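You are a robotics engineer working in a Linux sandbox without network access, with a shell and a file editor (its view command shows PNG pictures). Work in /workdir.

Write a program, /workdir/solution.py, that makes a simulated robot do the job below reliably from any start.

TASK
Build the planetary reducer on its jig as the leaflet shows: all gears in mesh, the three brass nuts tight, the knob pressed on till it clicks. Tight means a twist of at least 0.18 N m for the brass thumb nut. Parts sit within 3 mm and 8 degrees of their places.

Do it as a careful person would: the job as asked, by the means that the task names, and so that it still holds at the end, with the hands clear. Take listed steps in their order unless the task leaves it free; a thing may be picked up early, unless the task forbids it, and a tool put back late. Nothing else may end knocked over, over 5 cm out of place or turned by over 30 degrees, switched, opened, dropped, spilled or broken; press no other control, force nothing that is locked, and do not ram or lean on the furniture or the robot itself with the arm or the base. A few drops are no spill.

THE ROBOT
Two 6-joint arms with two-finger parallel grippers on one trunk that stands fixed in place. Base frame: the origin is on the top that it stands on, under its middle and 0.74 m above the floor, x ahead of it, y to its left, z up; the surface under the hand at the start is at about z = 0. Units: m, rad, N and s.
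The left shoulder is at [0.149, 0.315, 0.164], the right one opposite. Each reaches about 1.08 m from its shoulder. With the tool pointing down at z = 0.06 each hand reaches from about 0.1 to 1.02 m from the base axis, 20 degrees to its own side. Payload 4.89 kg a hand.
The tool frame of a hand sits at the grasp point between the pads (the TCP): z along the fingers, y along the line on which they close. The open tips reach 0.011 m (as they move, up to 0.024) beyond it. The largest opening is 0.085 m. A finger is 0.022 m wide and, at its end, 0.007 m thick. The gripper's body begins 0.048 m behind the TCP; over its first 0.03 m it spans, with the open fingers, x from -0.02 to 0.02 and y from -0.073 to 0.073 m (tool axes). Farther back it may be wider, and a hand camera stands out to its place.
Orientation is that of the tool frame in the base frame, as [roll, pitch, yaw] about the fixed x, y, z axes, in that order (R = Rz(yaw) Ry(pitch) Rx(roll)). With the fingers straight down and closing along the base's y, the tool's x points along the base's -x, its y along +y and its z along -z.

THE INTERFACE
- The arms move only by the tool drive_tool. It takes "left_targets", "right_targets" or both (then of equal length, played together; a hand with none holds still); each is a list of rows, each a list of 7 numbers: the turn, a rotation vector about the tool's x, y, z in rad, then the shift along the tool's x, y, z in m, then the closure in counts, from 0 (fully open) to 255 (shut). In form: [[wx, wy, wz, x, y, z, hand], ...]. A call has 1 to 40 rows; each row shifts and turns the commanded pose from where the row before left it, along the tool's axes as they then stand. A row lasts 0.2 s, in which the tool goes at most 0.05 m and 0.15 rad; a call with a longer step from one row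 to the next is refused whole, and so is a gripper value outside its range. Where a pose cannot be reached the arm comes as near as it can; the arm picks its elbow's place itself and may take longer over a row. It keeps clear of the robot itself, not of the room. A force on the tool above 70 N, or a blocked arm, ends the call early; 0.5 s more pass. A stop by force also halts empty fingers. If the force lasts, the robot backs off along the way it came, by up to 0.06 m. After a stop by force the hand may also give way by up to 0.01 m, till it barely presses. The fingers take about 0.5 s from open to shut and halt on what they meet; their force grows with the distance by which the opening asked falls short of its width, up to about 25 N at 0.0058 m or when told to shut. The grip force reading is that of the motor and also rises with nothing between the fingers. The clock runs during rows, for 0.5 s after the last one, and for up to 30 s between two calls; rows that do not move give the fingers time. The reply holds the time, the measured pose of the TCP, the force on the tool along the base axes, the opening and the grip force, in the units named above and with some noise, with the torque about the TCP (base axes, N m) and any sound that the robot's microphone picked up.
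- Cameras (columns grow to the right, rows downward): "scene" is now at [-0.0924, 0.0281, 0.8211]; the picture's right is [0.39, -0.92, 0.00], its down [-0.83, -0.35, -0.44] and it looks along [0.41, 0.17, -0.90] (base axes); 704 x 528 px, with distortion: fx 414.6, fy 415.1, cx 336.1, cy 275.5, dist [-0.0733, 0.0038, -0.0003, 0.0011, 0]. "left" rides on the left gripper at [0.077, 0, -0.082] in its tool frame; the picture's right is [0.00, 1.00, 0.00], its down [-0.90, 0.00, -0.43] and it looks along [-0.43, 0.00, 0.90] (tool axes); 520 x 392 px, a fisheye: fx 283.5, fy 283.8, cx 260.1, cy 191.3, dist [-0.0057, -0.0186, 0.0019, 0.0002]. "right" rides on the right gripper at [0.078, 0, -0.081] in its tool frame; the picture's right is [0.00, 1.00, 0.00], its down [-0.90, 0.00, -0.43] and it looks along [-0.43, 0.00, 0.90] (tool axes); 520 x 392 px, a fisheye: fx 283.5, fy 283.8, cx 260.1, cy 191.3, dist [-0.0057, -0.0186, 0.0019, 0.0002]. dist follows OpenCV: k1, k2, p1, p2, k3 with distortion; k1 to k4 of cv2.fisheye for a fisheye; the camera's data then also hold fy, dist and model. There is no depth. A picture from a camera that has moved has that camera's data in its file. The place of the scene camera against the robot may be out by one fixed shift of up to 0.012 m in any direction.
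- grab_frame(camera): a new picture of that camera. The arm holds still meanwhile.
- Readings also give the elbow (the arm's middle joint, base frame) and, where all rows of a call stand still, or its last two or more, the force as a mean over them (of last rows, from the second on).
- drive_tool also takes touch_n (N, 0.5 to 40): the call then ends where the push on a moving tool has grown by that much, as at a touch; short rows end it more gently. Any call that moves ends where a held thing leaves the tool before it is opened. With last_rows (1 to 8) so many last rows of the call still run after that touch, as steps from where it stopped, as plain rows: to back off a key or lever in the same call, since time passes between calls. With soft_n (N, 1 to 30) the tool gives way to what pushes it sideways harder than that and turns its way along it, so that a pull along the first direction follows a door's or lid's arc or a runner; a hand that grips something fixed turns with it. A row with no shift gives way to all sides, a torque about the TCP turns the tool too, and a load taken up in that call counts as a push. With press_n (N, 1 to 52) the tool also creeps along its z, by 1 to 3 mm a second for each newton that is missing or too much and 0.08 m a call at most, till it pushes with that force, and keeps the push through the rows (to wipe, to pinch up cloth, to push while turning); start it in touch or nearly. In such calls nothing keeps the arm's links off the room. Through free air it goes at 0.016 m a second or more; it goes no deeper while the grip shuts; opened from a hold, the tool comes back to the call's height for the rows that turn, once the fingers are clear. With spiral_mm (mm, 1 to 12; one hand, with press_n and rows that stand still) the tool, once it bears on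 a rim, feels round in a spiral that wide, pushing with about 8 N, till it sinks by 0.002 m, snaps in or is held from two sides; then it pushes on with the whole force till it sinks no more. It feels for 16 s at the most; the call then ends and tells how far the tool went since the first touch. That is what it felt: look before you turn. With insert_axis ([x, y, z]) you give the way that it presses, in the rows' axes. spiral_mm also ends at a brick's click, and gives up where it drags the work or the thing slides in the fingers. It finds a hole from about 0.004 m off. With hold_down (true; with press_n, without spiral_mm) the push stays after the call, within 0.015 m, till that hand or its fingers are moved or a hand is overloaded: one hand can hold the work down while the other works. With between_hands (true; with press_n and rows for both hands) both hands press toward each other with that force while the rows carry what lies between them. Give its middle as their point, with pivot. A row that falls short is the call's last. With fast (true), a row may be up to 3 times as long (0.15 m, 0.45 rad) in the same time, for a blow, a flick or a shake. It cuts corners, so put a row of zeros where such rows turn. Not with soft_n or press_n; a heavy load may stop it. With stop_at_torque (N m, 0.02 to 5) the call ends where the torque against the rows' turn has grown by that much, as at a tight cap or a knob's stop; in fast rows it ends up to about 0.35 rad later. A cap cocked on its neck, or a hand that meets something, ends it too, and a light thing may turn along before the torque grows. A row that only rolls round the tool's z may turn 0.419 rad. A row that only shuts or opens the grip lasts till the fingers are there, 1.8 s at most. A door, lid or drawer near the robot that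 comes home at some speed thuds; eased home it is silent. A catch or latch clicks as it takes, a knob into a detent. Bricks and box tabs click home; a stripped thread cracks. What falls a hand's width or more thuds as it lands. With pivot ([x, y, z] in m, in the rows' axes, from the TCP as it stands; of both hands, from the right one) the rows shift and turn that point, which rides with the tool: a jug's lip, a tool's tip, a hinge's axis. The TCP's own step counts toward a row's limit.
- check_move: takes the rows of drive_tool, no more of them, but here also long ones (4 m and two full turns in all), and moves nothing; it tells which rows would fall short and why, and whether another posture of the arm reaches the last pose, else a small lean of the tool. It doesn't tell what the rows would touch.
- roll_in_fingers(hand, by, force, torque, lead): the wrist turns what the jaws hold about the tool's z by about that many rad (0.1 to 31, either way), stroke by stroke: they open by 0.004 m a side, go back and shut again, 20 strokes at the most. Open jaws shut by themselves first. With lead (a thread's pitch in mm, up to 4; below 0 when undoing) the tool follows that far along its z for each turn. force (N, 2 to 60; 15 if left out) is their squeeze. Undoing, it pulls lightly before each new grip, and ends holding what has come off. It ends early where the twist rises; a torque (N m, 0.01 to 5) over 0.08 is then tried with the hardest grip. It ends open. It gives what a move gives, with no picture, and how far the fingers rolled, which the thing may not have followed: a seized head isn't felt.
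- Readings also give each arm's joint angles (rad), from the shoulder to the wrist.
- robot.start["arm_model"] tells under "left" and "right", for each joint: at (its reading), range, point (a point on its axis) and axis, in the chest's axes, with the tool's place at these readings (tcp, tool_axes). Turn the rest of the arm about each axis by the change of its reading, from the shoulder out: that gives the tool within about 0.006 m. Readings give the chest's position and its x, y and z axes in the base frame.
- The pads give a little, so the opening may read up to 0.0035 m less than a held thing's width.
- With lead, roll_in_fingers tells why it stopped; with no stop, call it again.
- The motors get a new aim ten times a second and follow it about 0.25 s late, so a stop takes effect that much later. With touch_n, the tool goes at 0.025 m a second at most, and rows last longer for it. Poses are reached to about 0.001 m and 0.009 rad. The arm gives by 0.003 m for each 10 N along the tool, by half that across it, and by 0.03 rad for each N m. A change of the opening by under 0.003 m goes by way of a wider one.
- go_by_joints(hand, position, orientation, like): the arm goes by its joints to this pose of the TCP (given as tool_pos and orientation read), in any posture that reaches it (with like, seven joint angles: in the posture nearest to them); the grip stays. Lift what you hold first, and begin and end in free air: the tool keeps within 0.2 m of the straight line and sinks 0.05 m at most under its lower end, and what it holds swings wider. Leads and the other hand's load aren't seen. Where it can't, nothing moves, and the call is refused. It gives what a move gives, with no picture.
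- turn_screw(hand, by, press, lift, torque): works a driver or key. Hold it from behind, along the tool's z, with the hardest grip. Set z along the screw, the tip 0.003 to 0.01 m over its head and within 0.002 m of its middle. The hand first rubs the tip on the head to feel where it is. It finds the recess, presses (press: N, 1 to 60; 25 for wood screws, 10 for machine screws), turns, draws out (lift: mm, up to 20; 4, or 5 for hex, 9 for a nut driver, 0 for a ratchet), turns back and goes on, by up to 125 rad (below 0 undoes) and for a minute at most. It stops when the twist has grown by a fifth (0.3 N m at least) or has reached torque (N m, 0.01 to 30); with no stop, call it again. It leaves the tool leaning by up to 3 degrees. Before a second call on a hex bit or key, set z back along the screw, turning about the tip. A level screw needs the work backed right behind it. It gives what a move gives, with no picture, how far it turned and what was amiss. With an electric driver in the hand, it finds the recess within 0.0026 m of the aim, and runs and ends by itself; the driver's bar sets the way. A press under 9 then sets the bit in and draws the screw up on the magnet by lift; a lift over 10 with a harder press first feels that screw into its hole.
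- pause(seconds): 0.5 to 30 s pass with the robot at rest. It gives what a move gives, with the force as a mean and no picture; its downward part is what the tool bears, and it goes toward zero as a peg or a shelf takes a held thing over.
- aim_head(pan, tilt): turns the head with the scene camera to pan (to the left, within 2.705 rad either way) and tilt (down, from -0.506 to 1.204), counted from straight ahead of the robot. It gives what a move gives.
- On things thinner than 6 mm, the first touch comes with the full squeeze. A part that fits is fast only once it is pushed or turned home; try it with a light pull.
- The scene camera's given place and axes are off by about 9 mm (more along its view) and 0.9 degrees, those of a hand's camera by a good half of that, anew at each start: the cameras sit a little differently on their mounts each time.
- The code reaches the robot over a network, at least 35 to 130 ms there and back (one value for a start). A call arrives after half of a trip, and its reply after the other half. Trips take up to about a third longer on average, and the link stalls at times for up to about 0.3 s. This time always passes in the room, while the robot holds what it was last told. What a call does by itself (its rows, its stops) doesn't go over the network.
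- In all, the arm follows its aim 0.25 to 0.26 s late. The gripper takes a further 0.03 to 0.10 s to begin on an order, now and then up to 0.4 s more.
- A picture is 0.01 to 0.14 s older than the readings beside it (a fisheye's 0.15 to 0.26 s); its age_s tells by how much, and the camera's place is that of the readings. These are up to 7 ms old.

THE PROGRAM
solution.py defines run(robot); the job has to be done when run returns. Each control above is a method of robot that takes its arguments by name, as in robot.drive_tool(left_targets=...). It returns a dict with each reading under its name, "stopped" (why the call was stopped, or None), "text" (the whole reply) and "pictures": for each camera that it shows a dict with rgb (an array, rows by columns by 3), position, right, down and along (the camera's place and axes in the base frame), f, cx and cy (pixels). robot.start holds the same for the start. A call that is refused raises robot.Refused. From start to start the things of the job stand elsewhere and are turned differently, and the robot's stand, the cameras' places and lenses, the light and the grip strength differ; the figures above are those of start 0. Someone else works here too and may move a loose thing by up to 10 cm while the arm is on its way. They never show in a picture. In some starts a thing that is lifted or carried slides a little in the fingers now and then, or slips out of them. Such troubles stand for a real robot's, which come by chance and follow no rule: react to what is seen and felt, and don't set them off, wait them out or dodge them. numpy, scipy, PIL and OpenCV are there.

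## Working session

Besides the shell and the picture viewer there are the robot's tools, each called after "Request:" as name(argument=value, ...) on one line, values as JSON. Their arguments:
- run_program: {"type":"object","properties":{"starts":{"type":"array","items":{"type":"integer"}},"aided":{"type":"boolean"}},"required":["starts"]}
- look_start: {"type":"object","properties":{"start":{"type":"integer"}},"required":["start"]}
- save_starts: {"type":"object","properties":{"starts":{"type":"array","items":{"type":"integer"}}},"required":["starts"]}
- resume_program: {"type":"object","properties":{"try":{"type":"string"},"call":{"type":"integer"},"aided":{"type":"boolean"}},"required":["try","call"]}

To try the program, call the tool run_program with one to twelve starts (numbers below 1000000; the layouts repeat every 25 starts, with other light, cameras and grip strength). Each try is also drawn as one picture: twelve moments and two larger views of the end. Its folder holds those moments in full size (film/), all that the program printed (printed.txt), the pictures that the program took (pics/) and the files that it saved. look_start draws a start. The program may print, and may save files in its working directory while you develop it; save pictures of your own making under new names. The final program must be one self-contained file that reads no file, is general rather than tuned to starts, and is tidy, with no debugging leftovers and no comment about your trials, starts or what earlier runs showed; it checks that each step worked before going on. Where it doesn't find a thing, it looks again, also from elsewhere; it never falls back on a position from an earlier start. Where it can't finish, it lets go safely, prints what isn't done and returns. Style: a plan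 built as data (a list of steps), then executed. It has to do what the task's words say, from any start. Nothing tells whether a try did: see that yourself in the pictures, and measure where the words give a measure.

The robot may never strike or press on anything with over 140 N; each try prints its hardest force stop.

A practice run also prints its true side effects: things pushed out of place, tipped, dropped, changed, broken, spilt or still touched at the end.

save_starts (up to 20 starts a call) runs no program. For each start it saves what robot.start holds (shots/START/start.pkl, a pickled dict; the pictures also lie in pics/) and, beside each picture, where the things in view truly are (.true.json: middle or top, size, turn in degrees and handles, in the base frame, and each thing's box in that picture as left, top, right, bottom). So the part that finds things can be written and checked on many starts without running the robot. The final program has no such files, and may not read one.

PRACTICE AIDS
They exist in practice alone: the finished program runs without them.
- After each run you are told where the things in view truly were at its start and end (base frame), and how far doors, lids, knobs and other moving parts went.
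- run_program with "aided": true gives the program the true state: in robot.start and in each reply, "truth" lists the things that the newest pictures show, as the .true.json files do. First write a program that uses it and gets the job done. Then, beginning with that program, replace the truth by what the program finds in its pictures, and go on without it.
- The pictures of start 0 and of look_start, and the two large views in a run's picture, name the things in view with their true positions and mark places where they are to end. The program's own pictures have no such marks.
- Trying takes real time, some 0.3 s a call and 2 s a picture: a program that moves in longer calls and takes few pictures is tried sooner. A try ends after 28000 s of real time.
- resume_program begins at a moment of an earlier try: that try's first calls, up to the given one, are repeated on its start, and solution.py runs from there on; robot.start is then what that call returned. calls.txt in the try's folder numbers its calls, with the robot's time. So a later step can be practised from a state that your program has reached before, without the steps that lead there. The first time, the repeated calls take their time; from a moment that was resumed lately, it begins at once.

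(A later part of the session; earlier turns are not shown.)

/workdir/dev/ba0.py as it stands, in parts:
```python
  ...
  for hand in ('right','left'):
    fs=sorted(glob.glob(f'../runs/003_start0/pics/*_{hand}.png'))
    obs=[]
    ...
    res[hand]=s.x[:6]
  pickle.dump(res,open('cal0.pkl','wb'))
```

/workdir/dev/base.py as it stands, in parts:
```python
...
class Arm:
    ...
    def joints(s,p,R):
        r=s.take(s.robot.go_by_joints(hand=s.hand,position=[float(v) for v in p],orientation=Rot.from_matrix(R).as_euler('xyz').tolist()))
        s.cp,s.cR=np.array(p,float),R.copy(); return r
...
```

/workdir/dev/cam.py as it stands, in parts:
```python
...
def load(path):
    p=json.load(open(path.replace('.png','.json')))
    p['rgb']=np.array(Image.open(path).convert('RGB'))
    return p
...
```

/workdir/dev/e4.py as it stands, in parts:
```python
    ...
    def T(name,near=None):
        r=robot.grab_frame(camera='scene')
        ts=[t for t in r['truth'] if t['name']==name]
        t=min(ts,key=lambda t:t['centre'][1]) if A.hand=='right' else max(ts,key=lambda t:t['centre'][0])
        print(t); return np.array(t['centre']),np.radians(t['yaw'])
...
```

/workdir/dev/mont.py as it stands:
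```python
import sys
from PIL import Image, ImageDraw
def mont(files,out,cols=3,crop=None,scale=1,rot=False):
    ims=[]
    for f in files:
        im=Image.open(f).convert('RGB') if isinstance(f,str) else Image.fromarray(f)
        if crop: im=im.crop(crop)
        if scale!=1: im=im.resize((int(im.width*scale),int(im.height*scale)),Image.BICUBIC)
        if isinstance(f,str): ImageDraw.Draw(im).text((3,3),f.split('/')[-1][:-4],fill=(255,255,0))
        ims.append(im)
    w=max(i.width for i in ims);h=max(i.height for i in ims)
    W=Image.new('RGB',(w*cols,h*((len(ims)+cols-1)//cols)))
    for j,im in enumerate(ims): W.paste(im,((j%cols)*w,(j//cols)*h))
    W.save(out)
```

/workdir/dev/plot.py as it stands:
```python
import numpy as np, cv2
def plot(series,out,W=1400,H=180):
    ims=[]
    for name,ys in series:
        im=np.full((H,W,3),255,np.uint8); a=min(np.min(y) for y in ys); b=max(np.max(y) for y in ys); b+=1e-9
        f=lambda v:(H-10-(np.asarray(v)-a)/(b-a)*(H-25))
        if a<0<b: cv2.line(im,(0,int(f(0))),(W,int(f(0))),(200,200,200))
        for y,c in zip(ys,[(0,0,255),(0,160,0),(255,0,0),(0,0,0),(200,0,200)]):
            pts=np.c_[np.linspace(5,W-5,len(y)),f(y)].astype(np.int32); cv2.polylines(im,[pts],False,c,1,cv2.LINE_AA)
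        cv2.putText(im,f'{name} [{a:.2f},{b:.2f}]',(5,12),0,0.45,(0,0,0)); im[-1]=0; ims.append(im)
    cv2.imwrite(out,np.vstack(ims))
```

View /workdir/v/a.png

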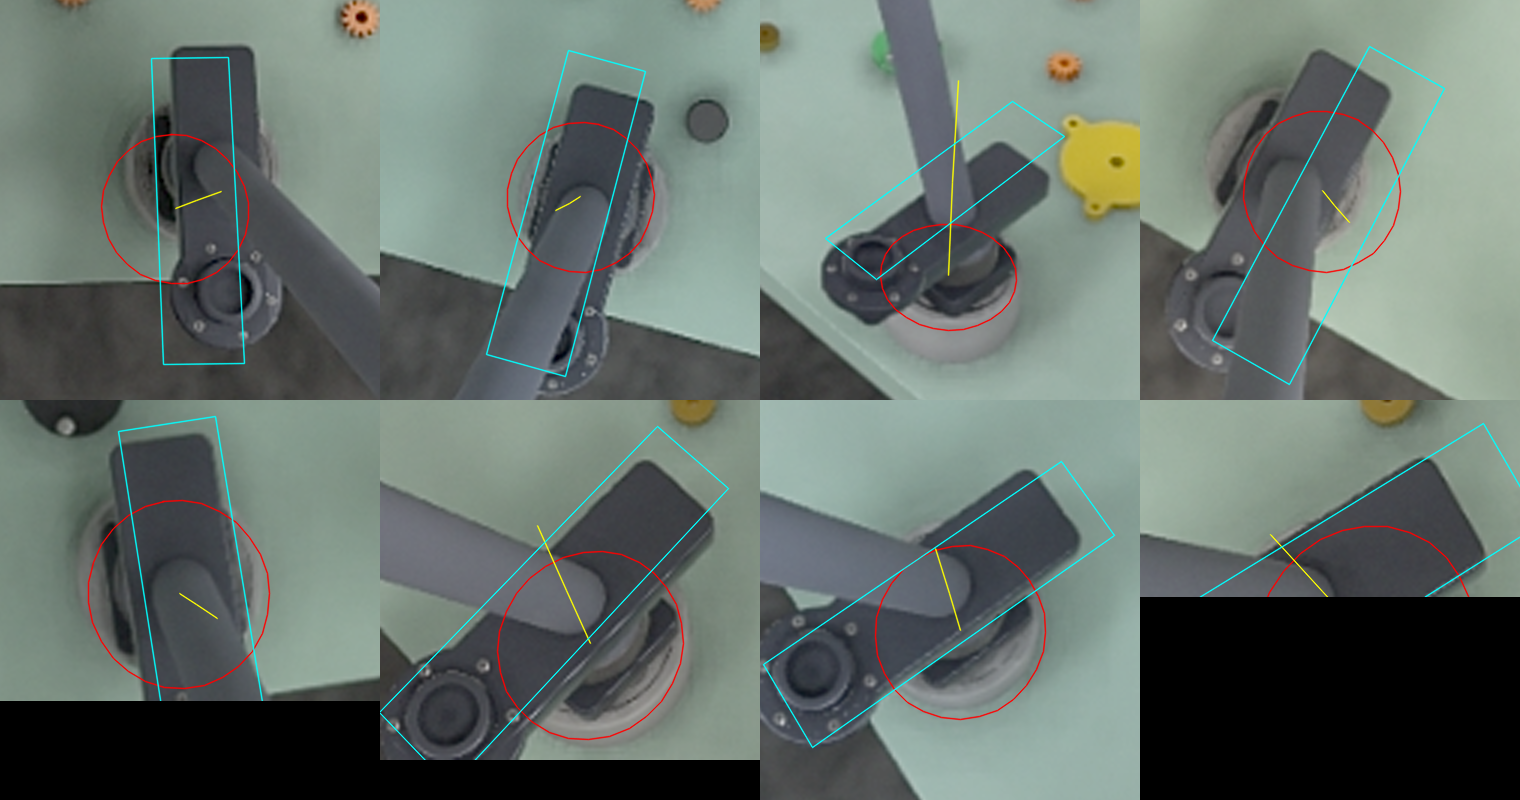

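View /workdir/v/b.png

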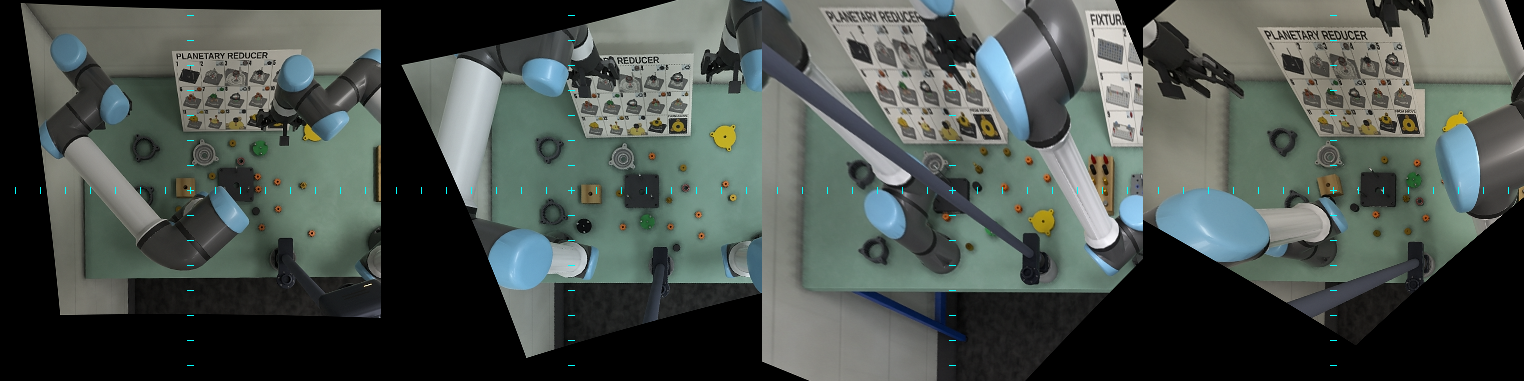

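```bash
cd /workdir
mkdir -p dev/src; cat > dev/build.sh <<'E'
#!/bin/bash
cd /workdir/dev; cat src/*.py "$@" > ../solution.py; python3 -m py_compile ../solution.py && wc -l ../solution.py; rm -rf ../__pycache__
E
chmod +x dev/build.sh
cat > dev/src/0_head.py <<'E'
"""Builds the planetary reducer on its jig, in the leaflet's order.

The hand cameras survey the bench and are calibrated on the jig.  Every part is
located by fitting its outline to a close picture, measured again in the fingers
and put in under force guard.  Its height and a last picture show whether it sits.
Units are m, rad and N; places are in the base frame unless a name says otherwise.
"""
from collections import namedtuple
from dataclasses import dataclass
from functools import lru_cache

import cv2
import numpy as np
from scipy.optimize import least_squares
from scipy.spatial.transform import Rotation

TAU = 2 * np.pi
UP = np.array([0.0, 0.0, 1.0])


class Trouble(Exception):
    """Something did not go as planned; the step may be tried again."""


class Blocked(Trouble):
    """A move has no clear way, or was stopped on it."""


class Slipped(Trouble):
    """The part is no longer in the fingers."""


# ---------------------------------------------------------------- geometry

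def wrap(angle, period=TAU):
    return (angle + period / 2) % period - period / 2


def heading(angle):
    """Level unit vector, or vectors, at this angle from the base's x."""
    angle = np.asarray(angle, float)
    return np.stack([np.cos(angle), np.sin(angle), np.zeros_like(angle)], -1)


def turned(vector):
    return Rotation.from_rotvec(vector).as_matrix()


def pointing_down(yaw, lean=0.0):
    """Tool axes with the camera looking toward yaw and the fingers leaning that way."""
    return turned(yaw * UP) @ turned([0, -lean, 0]) @ np.diag([-1.0, 1.0, -1.0])


def norm(vectors):
    return np.linalg.norm(vectors, axis=-1)


@dataclass
class Pose:
    """A place p and axes R."""
    p: np.ndarray
    R: np.ndarray

    @staticmethod
    def level(x, y, z, yaw=0.0):
        return Pose(np.array([x, y, z], float), turned(yaw * UP))

    @property
    def yaw(self):
        return np.arctan2(self.R[1, 0], self.R[0, 0])

    @property
    def tilt(self):
        return np.arccos(min(1.0, abs(self.R[2, 2])))

    def __matmul__(self, other):
        return Pose(self.p + self.R @ other.p, self.R @ other.R)

    def inverse(self):
        return Pose(-self.R.T @ self.p, self.R.T)

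    def apply(self, points):
        return np.asarray(points) @ self.R.T + self.p

    def shifted(self, by):
        return Pose(self.p + by, self.R)

    def at_height(self, z):
        return self.shifted((z - self.p[2]) * UP)

    def spun(self, angle, about=None):
        """Turned about the upright line through a point, or through its own place."""
        about = self.p if about is None else about
        spin = turned(angle * UP)
        return Pose(about + spin @ (self.p - about), spin @ self.R)


def line(start, end, step=0.03, turn=0.13):
    """Evenly spaced poses on the straight way to end, without start."""
    spin = Rotation.from_matrix(start.R.T @ end.R).as_rotvec()
    count = int(np.ceil(max(norm(end.p - start.p) / step, norm(spin) / turn, 1e-9)))
    return [Pose(start.p + (end.p - start.p) * s, start.R @ turned(spin * s))
            for s in np.arange(1, count + 1) / count]


E
cat > dev/src/3_robot.py <<'E'
# ---------------------------------------------------------------- the robot's body

OPEN = 0.0853
CAMERA_IN_TOOL = np.array([0.078, 0.0, -0.081])
CAMERA_PITCH = 0.443
SHOULDER_Z, UPPER_ARM, FOREARM = 0.163, 0.425, 0.392
SIDE_OFFSET, WRIST_LINK, HAND_LENGTH = 0.134, 0.1, 0.242


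def tip_reach(width):
    """How far the fingertips stand beyond the TCP at this opening."""
    link = 0.05715
    return 0.0243 - link + np.sqrt(link ** 2 - (width / 2 - 0.0059) ** 2)


def hand_balls(width):
    """Balls (x, y, z, radius; tool frame) that fill the fingers, gripper and camera."""
    pad, tip = width / 2, tip_reach(width)
    finger = [(x, pad + 0.0035, tip - 0.0035, 0.0035) for x in (-0.008, 0, 0.008)]
    finger += [(x, pad + 0.007, tip - back, 0.007)
               for x in (-0.0045, 0.0045) for back in (0.013, 0.024, 0.035)]
    finger += [(x, pad + 0.013, tip - 0.049, 0.012) for x in (-0.007, 0.007)]
    finger += [(0, pad + 0.025, tip - 0.060, 0.0135), (0, 0.045 + width / 6, -0.064, 0.0145)]
    finger += [(x, 0.021, -0.062, 0.014) for x in (-0.007, 0.007)]
    body = [(0, 0, -0.066, 0.018), (0, 0, -0.100, 0.04), (0, 0, -0.135, 0.04),
            (0.050, 0, -0.112, 0.018), (0.086, 0, -0.100, 0.023)]
    return np.array(finger + [(x, -y, z, r) for x, y, z, r in finger] + body)


def rod_balls(start, end, radius, count):
    """A row of balls for each pair of end points."""
    shares = np.linspace(0, 1, count)[:, None]
    centres = np.asarray(start)[..., None, :] * (1 - shares) + np.asarray(end)[..., None, :] * shares
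    return np.concatenate([centres, np.full(centres.shape[:-1] + (1,), radius)], -1)


def ball_gaps(some, others):
    """For each of some balls, its gap to the nearest of the others."""
    a, b = some[..., :3], others[..., :3]
    squares = ((a * a).sum(-1)[..., :, None] + (b * b).sum(-1)[..., None, :]
               - 2 * a @ np.swapaxes(b, -1, -2))
    return (np.sqrt(np.maximum(squares, 0)) - others[..., None, :, 3]).min(-1) - some[..., 3]


class Chain:
    """Kinematics of one arm, in the posture it starts in; the left mirrors the right."""

    def __init__(self, model):
        self.base = np.array([*model["point"][0][:2], 0.0])
        self.mirror = np.array([1.0, np.sign(model["axis"][0][2]), 1.0])
        self.low, self.high = np.delete(np.array(model["range"]), 2, axis=0).T

    def _links(self, q):
        ahead, side = heading(q[:, 0]), heading(q[:, 0] + TAU / 4)

        def in_plane(angle):
            return ahead * np.sin(angle)[:, None] + UP * np.cos(angle)[:, None]

        pitch = q[:, 1] + q[:, 2] - q[:, 3]
        link = in_plane(pitch + TAU / 4)
        z = -in_plane(pitch) * np.sin(q[:, 4:5]) + side * np.cos(q[:, 4:5])
        x = -link * np.cos(q[:, 5:]) - np.cross(z, link) * np.sin(q[:, 5:])
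        shoulder = np.zeros_like(ahead) + SHOULDER_Z * UP
        elbow = shoulder + UPPER_ARM * in_plane(q[:, 1])
        wrist = elbow + FOREARM * in_plane(q[:, 1] + q[:, 2])
        points = [self.base + v * self.mirror for v in (shoulder, elbow, wrist)]
        return points + [v * self.mirror for v in (side, link, x, z)]

    def forward(self, q):
        """TCP places and axes for rows of joint angles."""
        _, _, wrist, side, link, x, z = self._links(q)
        places = wrist + SIDE_OFFSET * side + WRIST_LINK * link + HAND_LENGTH * z
        return places, np.stack([x, np.cross(z, x), z], -1)

    def poses(self, q):
        return [Pose(p, R) for p, R in zip(*self.forward(q))]

    def inverse(self, poses):
        """Rows of joint angles for the poses, or None if one is out of reach."""
        x, z = (np.array([pose.R[:, i] for pose in poses]) * self.mirror for i in (0, 2))
        hand = (np.array([pose.p for pose in poses]) - self.base) * self.mirror - HAND_LENGTH * z
        radius = norm(hand[:, :2])
        if radius.min() < SIDE_OFFSET + 0.02:
            return None
        pan = wrap(np.arctan2(hand[:, 1], hand[:, 0]) - np.arcsin(SIDE_OFFSET / radius))
        ahead, side = heading(pan), heading(pan + TAU / 4)
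        link = np.cross(z, side)
        link /= norm(link)[:, None]
        wrist = hand - WRIST_LINK * link
        out, rise = (wrist * ahead).sum(1), wrist[:, 2] - SHOULDER_Z
        bend = (out ** 2 + rise ** 2 - UPPER_ARM ** 2 - FOREARM ** 2) / (2 * UPPER_ARM * FOREARM)
        if bend.max() > np.cos(0.3):
            return None
        elbow = np.arccos(np.maximum(bend, -1))
        lift = np.arctan2(out, rise) - np.arctan2(FOREARM * np.sin(elbow), UPPER_ARM + FOREARM * bend)
        pitch = np.arctan2(-link[:, 2], (link * ahead).sum(1))
        roll = np.arctan2(-(x * np.cross(z, link)).sum(1), -(x * link).sum(1))
        q = np.stack([pan, lift, elbow, lift + elbow - pitch, np.arccos((z * side).sum(1)), roll], 1)
        within = (q > self.low + 0.05).all() and (q < self.high - 0.05).all()
        return q if within and np.abs(np.diff(q, axis=0)).max(initial=0) < 1 else None

    def balls(self, q, width):
        """Balls that fill the trunk end, the outer links and the hand, for each row of q."""
        shoulder, elbow, wrist, side, link, _, z = self._links(q)
        bend = wrist + SIDE_OFFSET * side
        inner = [rod_balls(shoulder - 0.12 * UP, shoulder, 0.062, 4),
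                 rod_balls(shoulder + 0.05 * side, shoulder + 0.15 * side, 0.062, 3),
                 rod_balls(shoulder + 0.138 * side, elbow + 0.138 * side, 0.052, 9)]
        outer = [rod_balls(elbow + 0.01 * side, elbow + 0.15 * side, 0.06, 4),
                 rod_balls(elbow + 0.007 * side, wrist + 0.007 * side, 0.042, 10),
                 rod_balls(wrist - 0.01 * side, bend, 0.043, 5)]
        head = [rod_balls(bend - 0.02 * link, bend + WRIST_LINK * link, 0.043, 4),
                rod_balls(bend + WRIST_LINK * link - 0.02 * z, bend + WRIST_LINK * link + 0.08 * z, 0.043, 4)]
        hand = self.carried(q, hand_balls(width))
        return np.concatenate(inner, 1), np.concatenate(outer, 1), np.concatenate(head + [hand], 1)

    def carried(self, q, balls):
        """Balls given in the tool frame, as they lie for each row of q."""
        places, axes = self.forward(q)
        centres = places[:, None] + balls[:, :3] @ np.swapaxes(axes, 1, 2)
        return np.concatenate([centres, np.broadcast_to(balls[:, 3:], centres.shape[:2] + (1,))], -1)


MAST = np.concatenate(
    [rod_balls([0, 0, 0.08], [-0.1, 0, 0.8], 0.026, 24), [[-0.15, 0, 0.83, 0.13], [0, 0, 0.012, 0.05]]]
    + [rod_balls([-0.09, y, 0.066], [0.064, y, 0.066], 0.012, 12) for y in (-0.015, 0, 0.015)])


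E
cd dev; python3 - <<'E'
import pickle,glob,numpy as np
src=open('src/0_head.py').read()+open('src/3_robot.py').read()
exec(src)
for i in range(13):
    d=pickle.load(open(f'../shots/{i}/start.pkl','rb'))
    for h in ('left','right'):
        c=Chain(d['arm_model'][h]); q=np.delete(d['arm_model'][h]['at'],2)[None]
        P=Pose(np.array(d[h+'_tool_pos']),Rotation.from_euler('xyz',d[h+'_orientation']).as_matrix())
        p,R=c.forward(q); qi=c.inverse([P])
        print(i,h,c.base[:2],np.round((p[0]-P.p)*1000,1),np.abs(R[0]-P.R).max().round(4),None if qi is None else np.abs(qi-q).max().round(4),q.round(2))
P=Pose(np.array([0.5306,0.3306,0.1317]),Rotation.from_euler('xyz',[-3.138,0.56,-3.138]).as_matrix())
print(c.inverse([P]), [0.981,0.941,0.916,2.192,2.028,0.899])
E
```

```text
0 left [0.06 0.42] [-0.1 -0.  -0.9] 0.0008 0.0032 [[-0.7  -0.26  1.73  1.47  1.57 -0.7 ]]
0 right [ 0.06 -0.42] [ 0.  -0.  -0.9] 0.0006 0.0029 [[0.74 0.16 1.48 1.64 1.57 0.74]]
1 left [0.06 0.42] [ 0.1 -0.1 -0.9] 0.0005 0.0028 [[-0.71 -0.28  1.83  1.55  1.57 -0.71]]
1 right [ 0.06 -0.42] [-0.1 -0.  -0.8] 0.0012 0.0036 [[0.73 0.16 1.45 1.6  1.57 0.73]]
2 left [0.06 0.42] [ 0.1  0.3 -0.9] 0.0008 0.0024 [[0.24 0.07 1.51 1.58 1.57 0.24]]
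2 right [ 0.06 -0.42] [ 0.3  0.1 -0.8] 0.0006 0.0024 [[0.19 0.02 1.47 1.49 1.57 0.19]]
3 left [0.06 0.42] [-0.3  0.1 -0.7] 0.0006 0.0012 [[-1.65 -0.28  1.91  1.63  1.57 -1.65]]
3 right [ 0.06 -0.42] [ 0.   0.2 -0.9] 0.001 0.0034 [[0.6  0.25 1.42 1.67 1.57 0.6 ]]
4 left [0.06 0.42] [-0.3  0.2 -0.9] 0.0009 0.0028 [[-0.38 -0.31  1.97  1.66  1.57 -0.38]]
4 right [ 0.06 -0.42] [-0.1  0.3 -1.1] 0.0009 0.0027 [[0.59 0.23 1.39 1.62 1.57 0.59]]
5 left [0.06 0.42] [-0.3  0.1 -0.9] 0.0006 0.0031 [[-1.27 -0.15  1.66  1.51  1.57 -1.27]]
5 right [ 0.06 -0.42] [-0.   0.2 -0.9] 0.0007 0.003 [[0.73 0.15 1.53 1.68 1.57 0.73]]
6 left [0.06 0.42] [-0.2  0.1 -1. ] 0.0011 0.0028 [[-0.57 -0.41  2.05  1.64  1.57 -0.57]]
6 right [ 0.06 -0.42] [-0.1  0.3 -0.9] 0.0006 0.0032 [[0.6  0.24 1.39 1.62 1.57 0.6 ]]
7 left [0.06 0.42] [-0.1  0.2 -0.9] 0.0006 0.0027 [[ 0.14 -0.03  1.56  1.52  1.57  0.13]]
7 right [ 0.06 -0.42] [ 0.1  0.3 -1. ] 0.0006 0.0024 [[0.18 0.01 1.51 1.52 1.57 0.18]]
8 left [0.06 0.42] [-0.4  0.2 -1.1] 0.0004 0.0034 [[-1.68 -0.31  1.93  1.63  1.57 -1.68]]
8 right [ 0.06 -0.42] [ 0.   0.3 -1. ] 0.0015 0.0043 [[0.65 0.06 1.51 1.57 1.57 0.65]]
9 left [0.06 0.42] [-0.3  0.2 -1. ] 0.0008 0.0027 [[-0.48 -0.38  1.93  1.55  1.57 -0.48]]
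9 right [ 0.06 -0.42] [-0.1  0.5 -1.2] 0.0005 0.0025 [[0.43 0.28 1.22 1.5  1.57 0.43]]
10 left [0.06 0.42] [-0.2  0.2 -1.1] 0.0006 0.0029 [[-0.57 -0.36  2.01  1.65  1.57 -0.57]]
10 right [ 0.06 -0.42] [-0.1 -0.1 -1. ] 0.0006 0.0027 [[0.68 0.09 1.45 1.54 1.57 0.68]]
11 left [0.06 0.42] [-0.1  0.1 -0.8] 0.0006 0.0018 [[-1.26 -0.23  1.71  1.48  1.57 -1.26]]
11 right [ 0.06 -0.42] [-0.  -0.1 -0.9] 0.0006 0.0027 [[0.64 0.3  1.37 1.67 1.57 0.64]]
12 left [0.06 0.42] [ 0.   0.1 -0.9] 0.0008 0.0022 [[-0.32 -0.    1.61  1.61  1.57 -0.32]]
12 right [ 0.06 -0.42] [-0.   0.2 -1. ] 0.0004 0.0028 [[0.53 0.17 1.51 1.68 1.57 0.54]]
[[0.98031355 0.94080874 0.91299895 2.18817925 2.02882882 0.89911612]] [0.981, 0.941, 0.916, 2.192, 2.028, 0.899]
```

```bash
cd /workdir/dev; sed -i 's/= 0.163, 0.425, 0.392/= 0.164, 0.425, 0.392/' src/3_robot.py
cat > src/1_shapes.py <<'E'
# ---------------------------------------------------------------- the kit

STUD_RADIUS, PIN_RADIUS = 0.052, 0.024
STUD_TOP, JIG_TOP, JIG_HALF = 0.083, 0.012, 0.068
THIRDS = np.arange(3) * TAU / 3
TOOTH, RING_TOOTH = TAU / 12, TAU / 36


def resampled(polygon, spacing=0.0008):
    closed = np.vstack([polygon, polygon[:1]])
    run = np.concatenate([[0], np.cumsum(norm(np.diff(closed, axis=0)))])
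    at = np.linspace(0, run[-1], int(run[-1] / spacing), endpoint=False)
    return np.stack([np.interp(at, run, closed[:, i]) for i in (0, 1)], -1)


def circle(radius, centre=(0, 0)):
    return np.asarray(centre)[:2] + radius * heading(np.linspace(0, TAU, 180, endpoint=False))[:, :2]


def toothed(count, flank):
    """Outline with a tooth along x; flank lists (radius, half width) from root to tip."""
    side = [(r, half / r) for r, half in flank]
    tooth = [(r, -a) for r, a in side] + side[::-1]
    return np.array([r * heading(a + k * TAU / count)[:2] for k in range(count) for r, a in tooth])


def rounded_square(half, radius):
    corners = heading(TAU / 8 + np.arange(4) * TAU / 4)[:, :2] * (half - radius) * np.sqrt(2)
    return np.vstack([circle(radius, corner)[45 * k:45 * k + 45] for k, corner in enumerate(corners)])


def eared():
    """The round outline with three ears, one along x, that housing, rings and cover share."""
    end = [STUD_RADIUS, 0] + 0.008 * heading(np.linspace(-1.42, 1.42, 25))[:, :2]
    third = np.vstack([end, 0.044 * heading(np.linspace(0.215, TAU / 3 - 0.215, 60))[:, :2]])
    return np.vstack([third @ turned(a * UP)[:2, :2].T for a in THIRDS])


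class Shape:
    """A solid of upright prisms (bottom, top, outline, holes) and the edges it shows.

    posts are round prisms (centre, radius, bottom, top) whose sides count as edges too.
    period is the turn after which the solid looks the same; 0 for a round one.
    """
    CELL = 0.00025

    def __init__(self, prisms, posts=(), period=0.0):
        self.posts, self.period = posts, period
        prisms = list(prisms) + [(z0, z1, circle(r, c), []) for c, r, z0, z1 in posts]
        self.height = max(prism[1] for prism in prisms)
        self.radius = max(norm(prism[2]).max() for prism in prisms)
        self.middle = int(self.radius / self.CELL) + 4
        size = (2 * self.middle + 1,) * 2
        self.floor, self.roof = np.full(size, np.inf), np.full(size, -np.inf)
        rims = []
        for z0, z1, outline, holes in prisms:
            contours = [outline] + [hole[::-1] for hole in holes]
            cells = [np.round((c / self.CELL + self.middle) * 16).astype(np.int32) for c in contours]
            inside = cv2.fillPoly(np.zeros(size, np.uint8), cells, 1, shift=4) > 0
            self.floor[inside] = np.minimum(self.floor[inside], z0)
            self.roof[inside] = np.maximum(self.roof[inside], z1)
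            for contour in contours:
                points = resampled(contour, 0.0006 + self.radius / 80)
                along = np.roll(points, -1, 0) - np.roll(points, 1, 0)
                along /= norm(along)[:, None]
                for z, other in ((z1, z0), (z0, z1)):
                    rims.append(np.column_stack([points, np.full(len(points), z), along,
                                                 np.full(len(points), other - z)]))
        self.rims = np.vstack(rims)

    def covers(self, points, eye):
        """Which points the solid hides from the eye (both in its own frame)."""
        rays = eye - points
        reach = np.minimum((self.height - points[:, 2]) / np.maximum(rays[:, 2], 1e-6), 1.0)
        shares = np.linspace(0.01, 1, 12 + int(self.height / 0.003))[:, None, None]
        way = points + shares * rays * reach[:, None]
        cells = np.clip(np.round(way[..., :2] / self.CELL).astype(int) + self.middle, 0, 2 * self.middle)
        column, row, z = cells[..., 0], cells[..., 1], way[..., 2]
        return ((self.floor[row, column] < z) & (z < self.roof[row, column] - 1e-5)).any(0)

    def edges(self, eye):
        """Points and directions of the edges seen from the eye, and which are outlines."""
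        points, wall = self.rims[:, :3], self.rims[:, 5]
        along = np.column_stack([self.rims[:, 3:5], np.zeros(len(wall))])
        outward = np.cross(along, UP)
        rays = eye - points
        wall_seen = (outward * rays).sum(1) * np.abs(wall) / (rays * rays).sum(1)
        outline = (wall_seen < 0) == (wall < 0)
        keep = outline | (wall_seen > 0.014)
        found = [(points[keep], along[keep], outward[keep], outline[keep])]
        for centre, radius, z0, z1 in self.posts:
            across = np.cross(eye - centre, UP)
            across /= norm(across) + 1e-9
            axis = centre + np.arange(z0 + 0.001, z1 - 0.001, 0.001)[:, None] * UP
            ones = np.ones((len(axis), 1))
            found += [(axis + radius * out, ones * UP, ones * out, ones[:, 0] > 0) for out in (across, -across)]
        points, along, outward, outline = (np.concatenate(column) for column in zip(*found))
        seen = ~self.covers(points + 0.0004 * outward, eye)
        return points[seen], along[seen], outline[seen]


def make_shapes():
    centre = np.zeros(3)
    studs, pins = STUD_RADIUS * heading(THIRDS), PIN_RADIUS * heading(THIRDS)
    ear_holes = [circle(0.0033, stud) for stud in studs]
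    teeth = toothed(12, [(0.0095, 0.0017), (0.0115, 0.00155), (0.0126, 0.00115), (0.0136, 0.0006)])
    gaps = toothed(36, [(0.0345, 0.0023), (0.0365, 0.0015), (0.0385, 0.0006)])
    return {
        "jig": Shape([(0, JIG_TOP, rounded_square(JIG_HALF, 0.007), [circle(0.0115)])],
                     [(stud, 0.003, JIG_TOP, STUD_TOP) for stud in studs], TAU),
        "housing": Shape([(0, 0.017, eared(), ear_holes + [circle(0.037)])], period=TAU / 3),
        "ring": Shape([(0, 0.019, eared(), ear_holes + [gaps])], period=TAU / 3),
        "cover": Shape([(0, 0.008, eared(), ear_holes + [circle(0.0052)])], period=TAU / 3),
        "bearing": Shape([(0, 0.013, circle(0.016), [circle(0.0075)])]),
        "planet": Shape([(0, 0.012, teeth, [circle(0.0043)])], period=TOOTH),
        "sun": Shape([(0, 0.012, teeth, [])], [(centre, 0.0045, 0.012, 0.033)], TOOTH),
        "output carrier": Shape([(0.020, 0.026, circle(0.0295), [])],
                                [(pin, 0.004, 0.026, 0.038) for pin in pins] + [(centre, 0.003, 0.026, 0.032)],
                                TAU / 3),
        "middle carrier": Shape([(0.012, 0.018, circle(0.0295), [])],
                                [(pin, 0.004, 0.018, 0.030) for pin in pins] + [(centre, 0.003, 0.018, 0.024)],
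                                TAU / 3),
        "nut": Shape([(0.005, 0.015, circle(0.013), [circle(0.003)])]),
        "knob": Shape([(0, 0.017, circle(0.015), [])]),
    }


SHAPES = make_shapes()


E
cat > src/2_vision.py <<'E'
# ---------------------------------------------------------------- pictures

class View:
    """A hand camera's picture.  mount corrects the camera's given place (shift, turn)."""

    def __init__(self, picture, mount, tool, balls):
        self.picture, self.tool, self.balls = picture, tool, balls
        self.rgb = picture["rgb"].astype(np.float32)
        self.tone = cv2.GaussianBlur(np.sqrt(self.rgb + 6), (0, 0), 0.6)
        axes = np.array([picture["right"], picture["down"], picture["along"]], float).T
        self.given = Pose(np.array(picture["position"], float), Rotation.from_matrix(axes).as_matrix())
        self.set_mount(mount)

    def set_mount(self, mount):
        self.camera = self.given @ Pose(mount[:3], turned(mount[3:]))

    def project(self, points):
        local = (points - self.camera.p) @ self.camera.R
        off_axis = norm(local[..., :2]) + 1e-12
        angle = np.arctan2(off_axis, local[..., 2])
        bent = angle * np.polyval([*self.picture["dist"][::-1], 1], np.minimum(angle, 1.3) ** 2)
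        focal = np.array([self.picture["f"], self.picture["fy"]])
        return local[..., :2] * (bent / off_axis)[..., None] * focal + [self.picture["cx"], self.picture["cy"]]

    def shows(self, points, margin=0.0):
        """Which points lie within the picture and are not behind the robot."""
        pixels = self.project(points)
        size = np.array(self.rgb.shape[1::-1])
        seen = (((pixels > 4) & (pixels < size - 5)).all(-1)
                & (norm(pixels - size / 2) < 0.54 * size[0]))
        rays, centres = points[seen] - self.camera.p, self.balls[:, :3] - self.camera.p
        length = norm(rays)[:, None]
        ahead = np.clip(rays @ centres.T / length, 0, None)
        miss = (centres * centres).sum(1) - ahead ** 2 - (self.balls[:, 3] + margin * ahead) ** 2
        seen[seen] = ~((miss < 0) & (ahead < length) & (norm(centres) > 0.06)).any(1)
        return seen

    def sample(self, image, pixels):
        pixels = pixels.astype(np.float32)
        return cv2.remap(image, pixels[..., 0], pixels[..., 1], cv2.INTER_LINEAR)

    def contrast(self, pixels, normals):
        """How sharply the colour changes across an edge at these pixels."""
        return norm(self.sample(self.tone, pixels + 0.75 * normals)
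                    - self.sample(self.tone, pixels - 0.75 * normals))

    def edges(self, shape, pose, screens=()):
        """The shape's visible edge points (own frame), their pixels, normals and outline flags.

        screens are (shape, pose) pairs that may stand in the way.
        """
        points, along, outline = shape.edges(pose.inverse().apply(self.camera.p))
        placed = pose.apply(points)
        seen = self.shows(placed)
        for screen, at in screens:
            into = at.inverse()
            seen &= ~screen.covers(into.apply(placed), into.apply(self.camera.p))
        pixels = self.project(placed[seen])
        ahead = self.project(pose.apply(points[seen] + 0.0002 * along[seen])) - pixels
        normals = ahead[:, ::-1] * [1, -1] / (norm(ahead)[:, None] + 1e-12)
        return points[seen], pixels, normals, outline[seen]

    def trace(self, shape, pose, span, screens=()):
        """For each visible edge point, the sharpest edge within span pixels and its weight."""
        points, pixels, normals, outline = self.edges(shape, pose, screens)
        if len(points) < 12:
            raise Trouble("the part is hidden from the camera")
        offsets = np.arange(-span - 0.5, span + 0.51, 0.5)
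        sharp = self.contrast(pixels[:, None] + offsets[:, None] * normals[:, None], normals[:, None])
        before, peak, after = sharp[:, :-2], sharp[:, 1:-1], sharp[:, 2:]
        merit = np.where((peak >= before) & (peak > after), peak, 0) * np.exp(-(offsets[1:-1] / span) ** 2)
        best = np.arange(len(points)), merit.argmax(1)
        bend = np.minimum(before[best] - 2 * peak[best] + after[best], -1e-6)
        offset = offsets[1:-1][best[1]] + np.clip(0.25 * (before[best] - after[best]) / bend, -0.25, 0.25)
        weight = np.clip((peak[best] - FAINT_EDGE) / FAINT_EDGE, 0, 1) * (merit[best] > 0)
        return Trace(points, pixels + offset[:, None] * normals, normals, offset, weight, outline)


FAINT_EDGE = 0.2
Trace = namedtuple("Trace", "points pixels normals offset weight outline")
Fit = namedtuple("Fit", "pose support")


def search(view, shape, pose, span, turn=None, screens=()):
    """The level shift within span, and the turn, that put the shape's outline on edges."""
    step = 1.3 * norm(pose.p - view.camera.p) / view.picture["f"]
    grid = np.arange(-np.ceil(span / step), np.ceil(span / step) + 1) * step
    shifts = np.array([(x, y, 0) for x in grid for y in grid])
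    turn = shape.period / 2 if turn is None else turn
    best, best_score = pose, -1
    for angle in np.linspace(-turn, turn, 1 + 2 * int(np.ceil(turn * shape.radius / step / 1.6))):
        trial = pose.spun(angle)
        points, _, normals, outline = view.edges(shape, trial, screens)
        pick = np.flatnonzero(outline)[::1 + outline.sum() // 150]
        if len(pick) < 12:
            continue
        sharp = view.contrast(view.project(trial.apply(points[pick]) + shifts[:, None]), normals[pick])
        scores = (sharp / (sharp + 4 * FAINT_EDGE)).mean(1)
        if scores.max() > best_score:
            best, best_score = trial.shifted(shifts[scores.argmax()]), scores.max()
    return best


def fit(views, shape, pose, freedom, screens=(), mount=None, spans=(3, 2, 1.5, 1.5)):
    """Refines a pose on the edges in the views.

    freedom is how far it is likely off: three shifts and three turns, in the base's axes.
    With mount, that camera correction is refined too, in place.
    """
    scale = np.concatenate([freedom, np.zeros(6) if mount is None else [0.01] * 3 + [0.015] * 3])
    free = scale > 0
    first_mount = None if mount is None else mount.copy()

    def settle(values):
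        change = np.zeros(12)
        change[free] = values * scale[free]
        if mount is not None:
            mount[:] = first_mount + change[6:]
            for view in views:
                view.set_mount(mount)
        return Pose(pose.p + change[:3], turned(change[3:6]) @ pose.R)

    def misses(values):
        placed = settle(values)
        gaps = [((view.project(placed.apply(t.points)) - t.pixels) * t.normals).sum(1)
                for view, t in zip(views, traces)]
        gaps = np.concatenate(gaps)
        return np.concatenate([trust * np.sign(gaps) * np.sqrt(np.log1p((gaps / 0.5) ** 2)), values])

    values = np.zeros(free.sum())
    for span in spans:
        placed = settle(values)
        traces = [view.trace(shape, placed, span, screens) for view in views]
        trust = 0.5 * np.sqrt(np.concatenate([t.weight * np.where(t.outline, 1, 0.4) for t in traces]))
        values = least_squares(misses, values, max_nfev=10, ftol=1e-4).x
    placed = settle(values)
    return Fit(placed, min(support(view, shape, placed, screens) for view in views))


def support(view, shape, pose, screens=()):
    """The share of the shape's outline that the picture bears out."""
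    trace = view.trace(shape, pose, 1.5, screens)
    return np.mean((trace.weight * (np.abs(trace.offset) < 0.9))[trace.outline])


ON_BENCH = np.array([0.003, 0.003, 0, 0, 0, 0.1])


E
cat > lib.py <<'E'
import glob,json,os,pickle,sys,time
from PIL import Image
from mont import mont
for _f in sorted(glob.glob('/workdir/dev/src/*.py')): exec(compile(open(_f).read(),_f,'exec'))
_C=np.array([[0,1,0],[-0.9036,0,-0.4284],[-0.4284,0,0.9036]])
def loadpic(path):
    p=json.load(open(path.replace('.png','.json'))); p['rgb']=np.array(Image.open(path).convert('RGB')); return p
def mkview(path,mount=np.zeros(6),width=OPEN):
    p=loadpic(path); A=np.array([p['right'],p['down'],p['along']]); R=Rotation.from_matrix(A.T@_C).as_matrix()
    tool=Pose(np.array(p['position'])-R@CAMERA_IN_TOOL,R); b=hand_balls(width); b[:,:3]=tool.apply(b[:,:3])
    v=View(p,mount,tool,b); v.path=path; return v
def overlay(v,items,k=4,half=None,g=0.6,size=380,centre=None):
    pts=[];cols=[]
    for it in items:
        try: t=v.trace(it[0],it[1],1.5,*it[2:])
        except Trouble: continue
        pts.append(t.pixels-t.offset[:,None]*t.normals); cols+=[((0,255,255) if o else (255,0,255)) if w>0.5 and abs(d)<0.9 else (255,0,0) for w,d,o in zip(t.weight,t.offset,t.outline)]
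    if not pts: return cv2.resize(v.picture['rgb'],(size,size))
    pts=np.vstack(pts); c=(pts.min(0)+pts.max(0))/2; half=half or (pts.max(0)-pts.min(0)).max()/2+10; k=size/2/half
    M=np.array([[k,0,size/2-k*c[0]],[0,k,size/2-k*c[1]]])
    im=cv2.warpAffine((255*(v.rgb/255)**g).astype(np.uint8),M,(size,size),flags=cv2.INTER_CUBIC)
    for p,col in zip(pts,cols): cv2.circle(im,tuple(np.round((p*k+M[:,2])*16).astype(int)),12,col,-1,cv2.LINE_AA,4)
    return im
def contours(views,shape,pose):
    """per (z, radius band) estimate of dr, dz"""
    rows=[]
    for v in views:
        t=v.trace(shape,pose,3)
        e=np.array([np.argmin(norm(shape.rims[:,:3]-q)) for q in t.points]); on=norm(shape.rims[e,:3]-t.points)<1e-9
        out=np.cross(np.c_[shape.rims[e,3:5],np.zeros(len(e))],UP)
        P=pose.apply(t.points); b=v.project(P)
        jr=((v.project(P+out@pose.R.T*1e-3)-b)*t.normals).sum(1); jz=((v.project(P+pose.R[:,2]*1e-3)-b)*t.normals).sum(1)
        rows.append(np.c_[t.points[:,2],norm(t.points[:,:2]),jr,jz,t.offset,t.weight,t.outline][on])
    return np.vstack(rows)
def report(rows,bands):
    for z in np.unique(rows[:,0]):
        for a,b in zip(bands[:-1],bands[1:]):
            m=rows[(rows[:,0]==z)&(rows[:,1]>=a/1000)&(rows[:,1]<b/1000)&(rows[:,5]>0.5)]
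            if len(m)>15:
                s=least_squares(lambda x:np.r_[m[:,2:4]@x-m[:,4],0.3*x],[0,0],loss='cauchy',f_scale=0.3)
                print(f'   z={z*1000:.1f} r {a}-{b}: n={len(m)} grow {s.x[0]:+.2f} dz {s.x[1]:+.2f} res {np.median(np.abs(s.fun)):.2f}')
E
python3 - <<'E'
from lib import *
cal=pickle.load(open('cal0.pkl','rb'))
m=cal['right'].copy()
d='../runs/003_start0/pics/'
vs=[mkview(d+f'{n}_right.png',m) for n in ('096','100','103','107','111','114')]
J=SHAPES['jig']; t=time.time()
p=search(vs[1],J,Pose.level(0.295,0.18,0),0.008,0.05); print(p.p,p.yaw,time.time()-t)
f=fit(vs,J,p,ON_BENCH,mount=m,spans=(4,3,2,1.5,1.5)); print(f.pose.p,f.pose.yaw,f.support,m*1000,time.time()-t)
report(contours(vs,J,f.pose),[0,20,60,100])
mont([overlay(v,[(J,f.pose)],size=500) for v in vs],'../v/a.png')
E
```

```text
[0.29313703 0.18       0.        ] 0.0 0.08429098129272461
[0.29252912 0.17958513 0.        ] 0.0013321366942704957 0.5251706 [-1.96350072  8.37889187 -1.91906335 -0.42027764  6.42656977 -4.18189784] 0.4785325527191162
   z=0.0 r 0-20: n=160 grow -0.85 dz -2.49 res 0.47
   z=0.0 r 60-100: n=133 grow -2.34 dz -45.79 res 0.28
   z=12.0 r 0-20: n=96 grow -0.40 dz -0.22 res 0.15
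   z=12.0 r 20-60: n=85 grow -0.50 dz +0.56 res 0.19
   z=12.0 r 60-100: n=1231 grow -0.10 dz +0.41 res 0.44
   z=83.0 r 20-60: n=157 grow -0.03 dz -0.08 res 0.60
```

View /workdir/v/a.png

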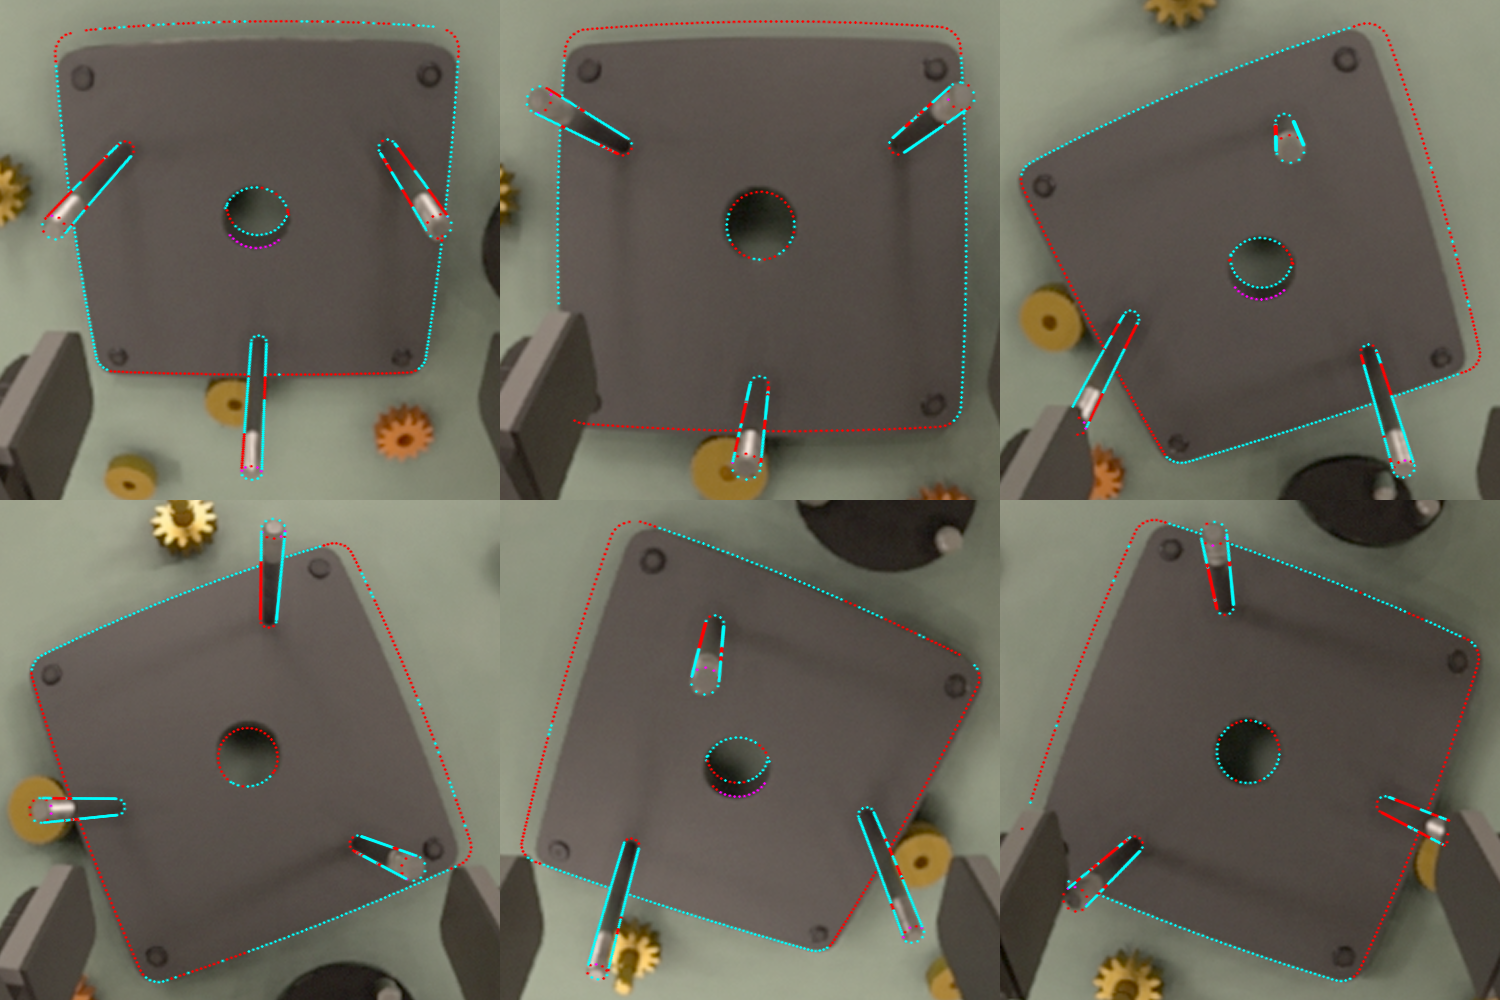

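```bash
cd /workdir/dev; cat >> lib.py <<'E'
from scipy.spatial import cKDTree
def tune(make,x0,sets,freedom=None,rounds=4,prior=2.0):
    """sets: list of [views,pose,mount or None]; x in mm"""
    freedom=ON_BENCH if freedom is None else freedom
    x=np.array(x0,float)
    for r in range(rounds):
        S=make(*x/1000); data=[]
        for s in sets:
            s[1]=fit(s[0],S,s[1],freedom,mount=s[2]).pose
            for v in s[0]: data.append((v,s[1],v.trace(S,s[1],3 if r<2 else 1.5),s))
        def res(S2):
            out=[]
            for v,pose,t,_ in data:
                pts,px,nm,o=v.edges(S2,pose)
                base=t.pixels-t.offset[:,None]*t.normals
                d,i=cKDTree(np.c_[px,nm*3]).query(np.c_[base,t.normals*3])
                out.append(np.where(d<2,((px[i]-base)*nm[i]).sum(1)*np.sign((nm[i]*t.normals).sum(1)),0))
            return np.concatenate(out)
        Jm=np.array([(res(make(*(x+0.2*e)/1000))-res(make(*(x-0.2*e)/1000)))/0.4 for e in np.eye(len(x))]).T
        cols=[]
        for s in sets:
            for k in np.flatnonzero(np.r_[freedom,np.ones(6)*(s[2] is not None)]):
                c=[]
                for v,pose,t,s2 in data:
                    if s2 is not s: c.append(np.zeros(len(t.points))); continue
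                    e=np.zeros(12); e[k]=1e-4; b=v.project(pose.apply(t.points))
                    if s[2] is not None: v.set_mount(s[2]+e[6:])
                    c.append(((v.project(Pose(pose.p+e[:3],turned(e[3:6])@pose.R).apply(t.points))-b)*t.normals).sum(1)*10)
                    if s[2] is not None: v.set_mount(s[2])
                cols.append(np.concatenate(c))
        A=np.c_[Jm,np.array(cols).T]; y=np.concatenate([t.offset for _,_,t,_ in data]); w=np.sqrt(np.concatenate([t.weight*np.where(t.outline,1,.4) for _,_,t,_ in data]))
        s=least_squares(lambda u:np.r_[w*(A@u-y),u/prior],np.zeros(A.shape[1]),loss='cauchy',f_scale=0.4 if r>1 else 1)
        x+=s.x[:len(x)]; print(np.round(x,2),'med',np.median(np.abs(s.fun)).round(3))
    return make(*x/1000)
E
python3 - <<'E'
from lib import *
cal=pickle.load(open('cal0.pkl','rb'))
m=cal['right'].copy(); ml=cal['left'].copy()
d='../runs/003_start0/pics/'; d2='../runs/002_start0/pics/'
vs=[mkview(d+f'{n}_right.png',m) for n in ('096','100','103','107','111','114')]+[mkview(d2+f'{n}_right.png',m) for n in ('024','026','028','030','033')]
def make(back,front,half,top,corner,hole,R,r,h):
    sq=rounded_square(half,corner); sq[:,0]+=np.where(sq[:,0]>0,front-half,half-back)
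    return Shape([(0,top,sq,[circle(hole)])],[(s,r,top,h) for s in R*heading(THIRDS)],TAU)
sets=[[vs,Pose.level(0.2925,0.1796,0),m]]
S=tune(make,[62.5,69,68,12,7,12,52,3,83],sets,rounds=6)
print(sets[0][1].p,sets[0][1].yaw,m*1000,[round(support(v,S,sets[0][1]),2) for v in vs])
mont([overlay(v,[(S,sets[0][1])],size=500) for v in (vs[0],vs[4],vs[-1])],'../v/a.png')
pickle.dump(m,open('m0r.pkl','wb'))
E
```

```text
[62.39 70.06 68.27 12.68  8.36 12.13 52.33  2.75 83.58] med 0.339
[62.36 70.16 68.29 12.83  8.4  12.13 52.36  2.71 83.88] med 0.359
[62.29 70.01 68.2  12.88  8.38 12.05 52.25  2.72 83.9 ] med 0.236
[62.28 70.01 68.2  12.89  8.36 12.02 52.22  2.71 83.96] med 0.239
[62.28 70.01 68.2  12.88  8.37 12.02 52.2   2.71 83.95] med 0.233
[62.28 70.01 68.2  12.88  8.37 12.02 52.2   2.71 83.97] med 0.236
[0.29248239 0.17947435 0.        ] -0.0021493077106271314 [-1.81622853  7.43789117 -3.34469265 -6.00489469  4.80935167 -1.18601084] [np.float32(0.85), np.float32(0.81), np.float32(0.77), np.float32(0.88), np.float32(0.84), np.float32(0.79), np.float32(0.8), np.float32(0.13), np.float32(0.41), np.float32(0.83), np.float32(0.83)]
```

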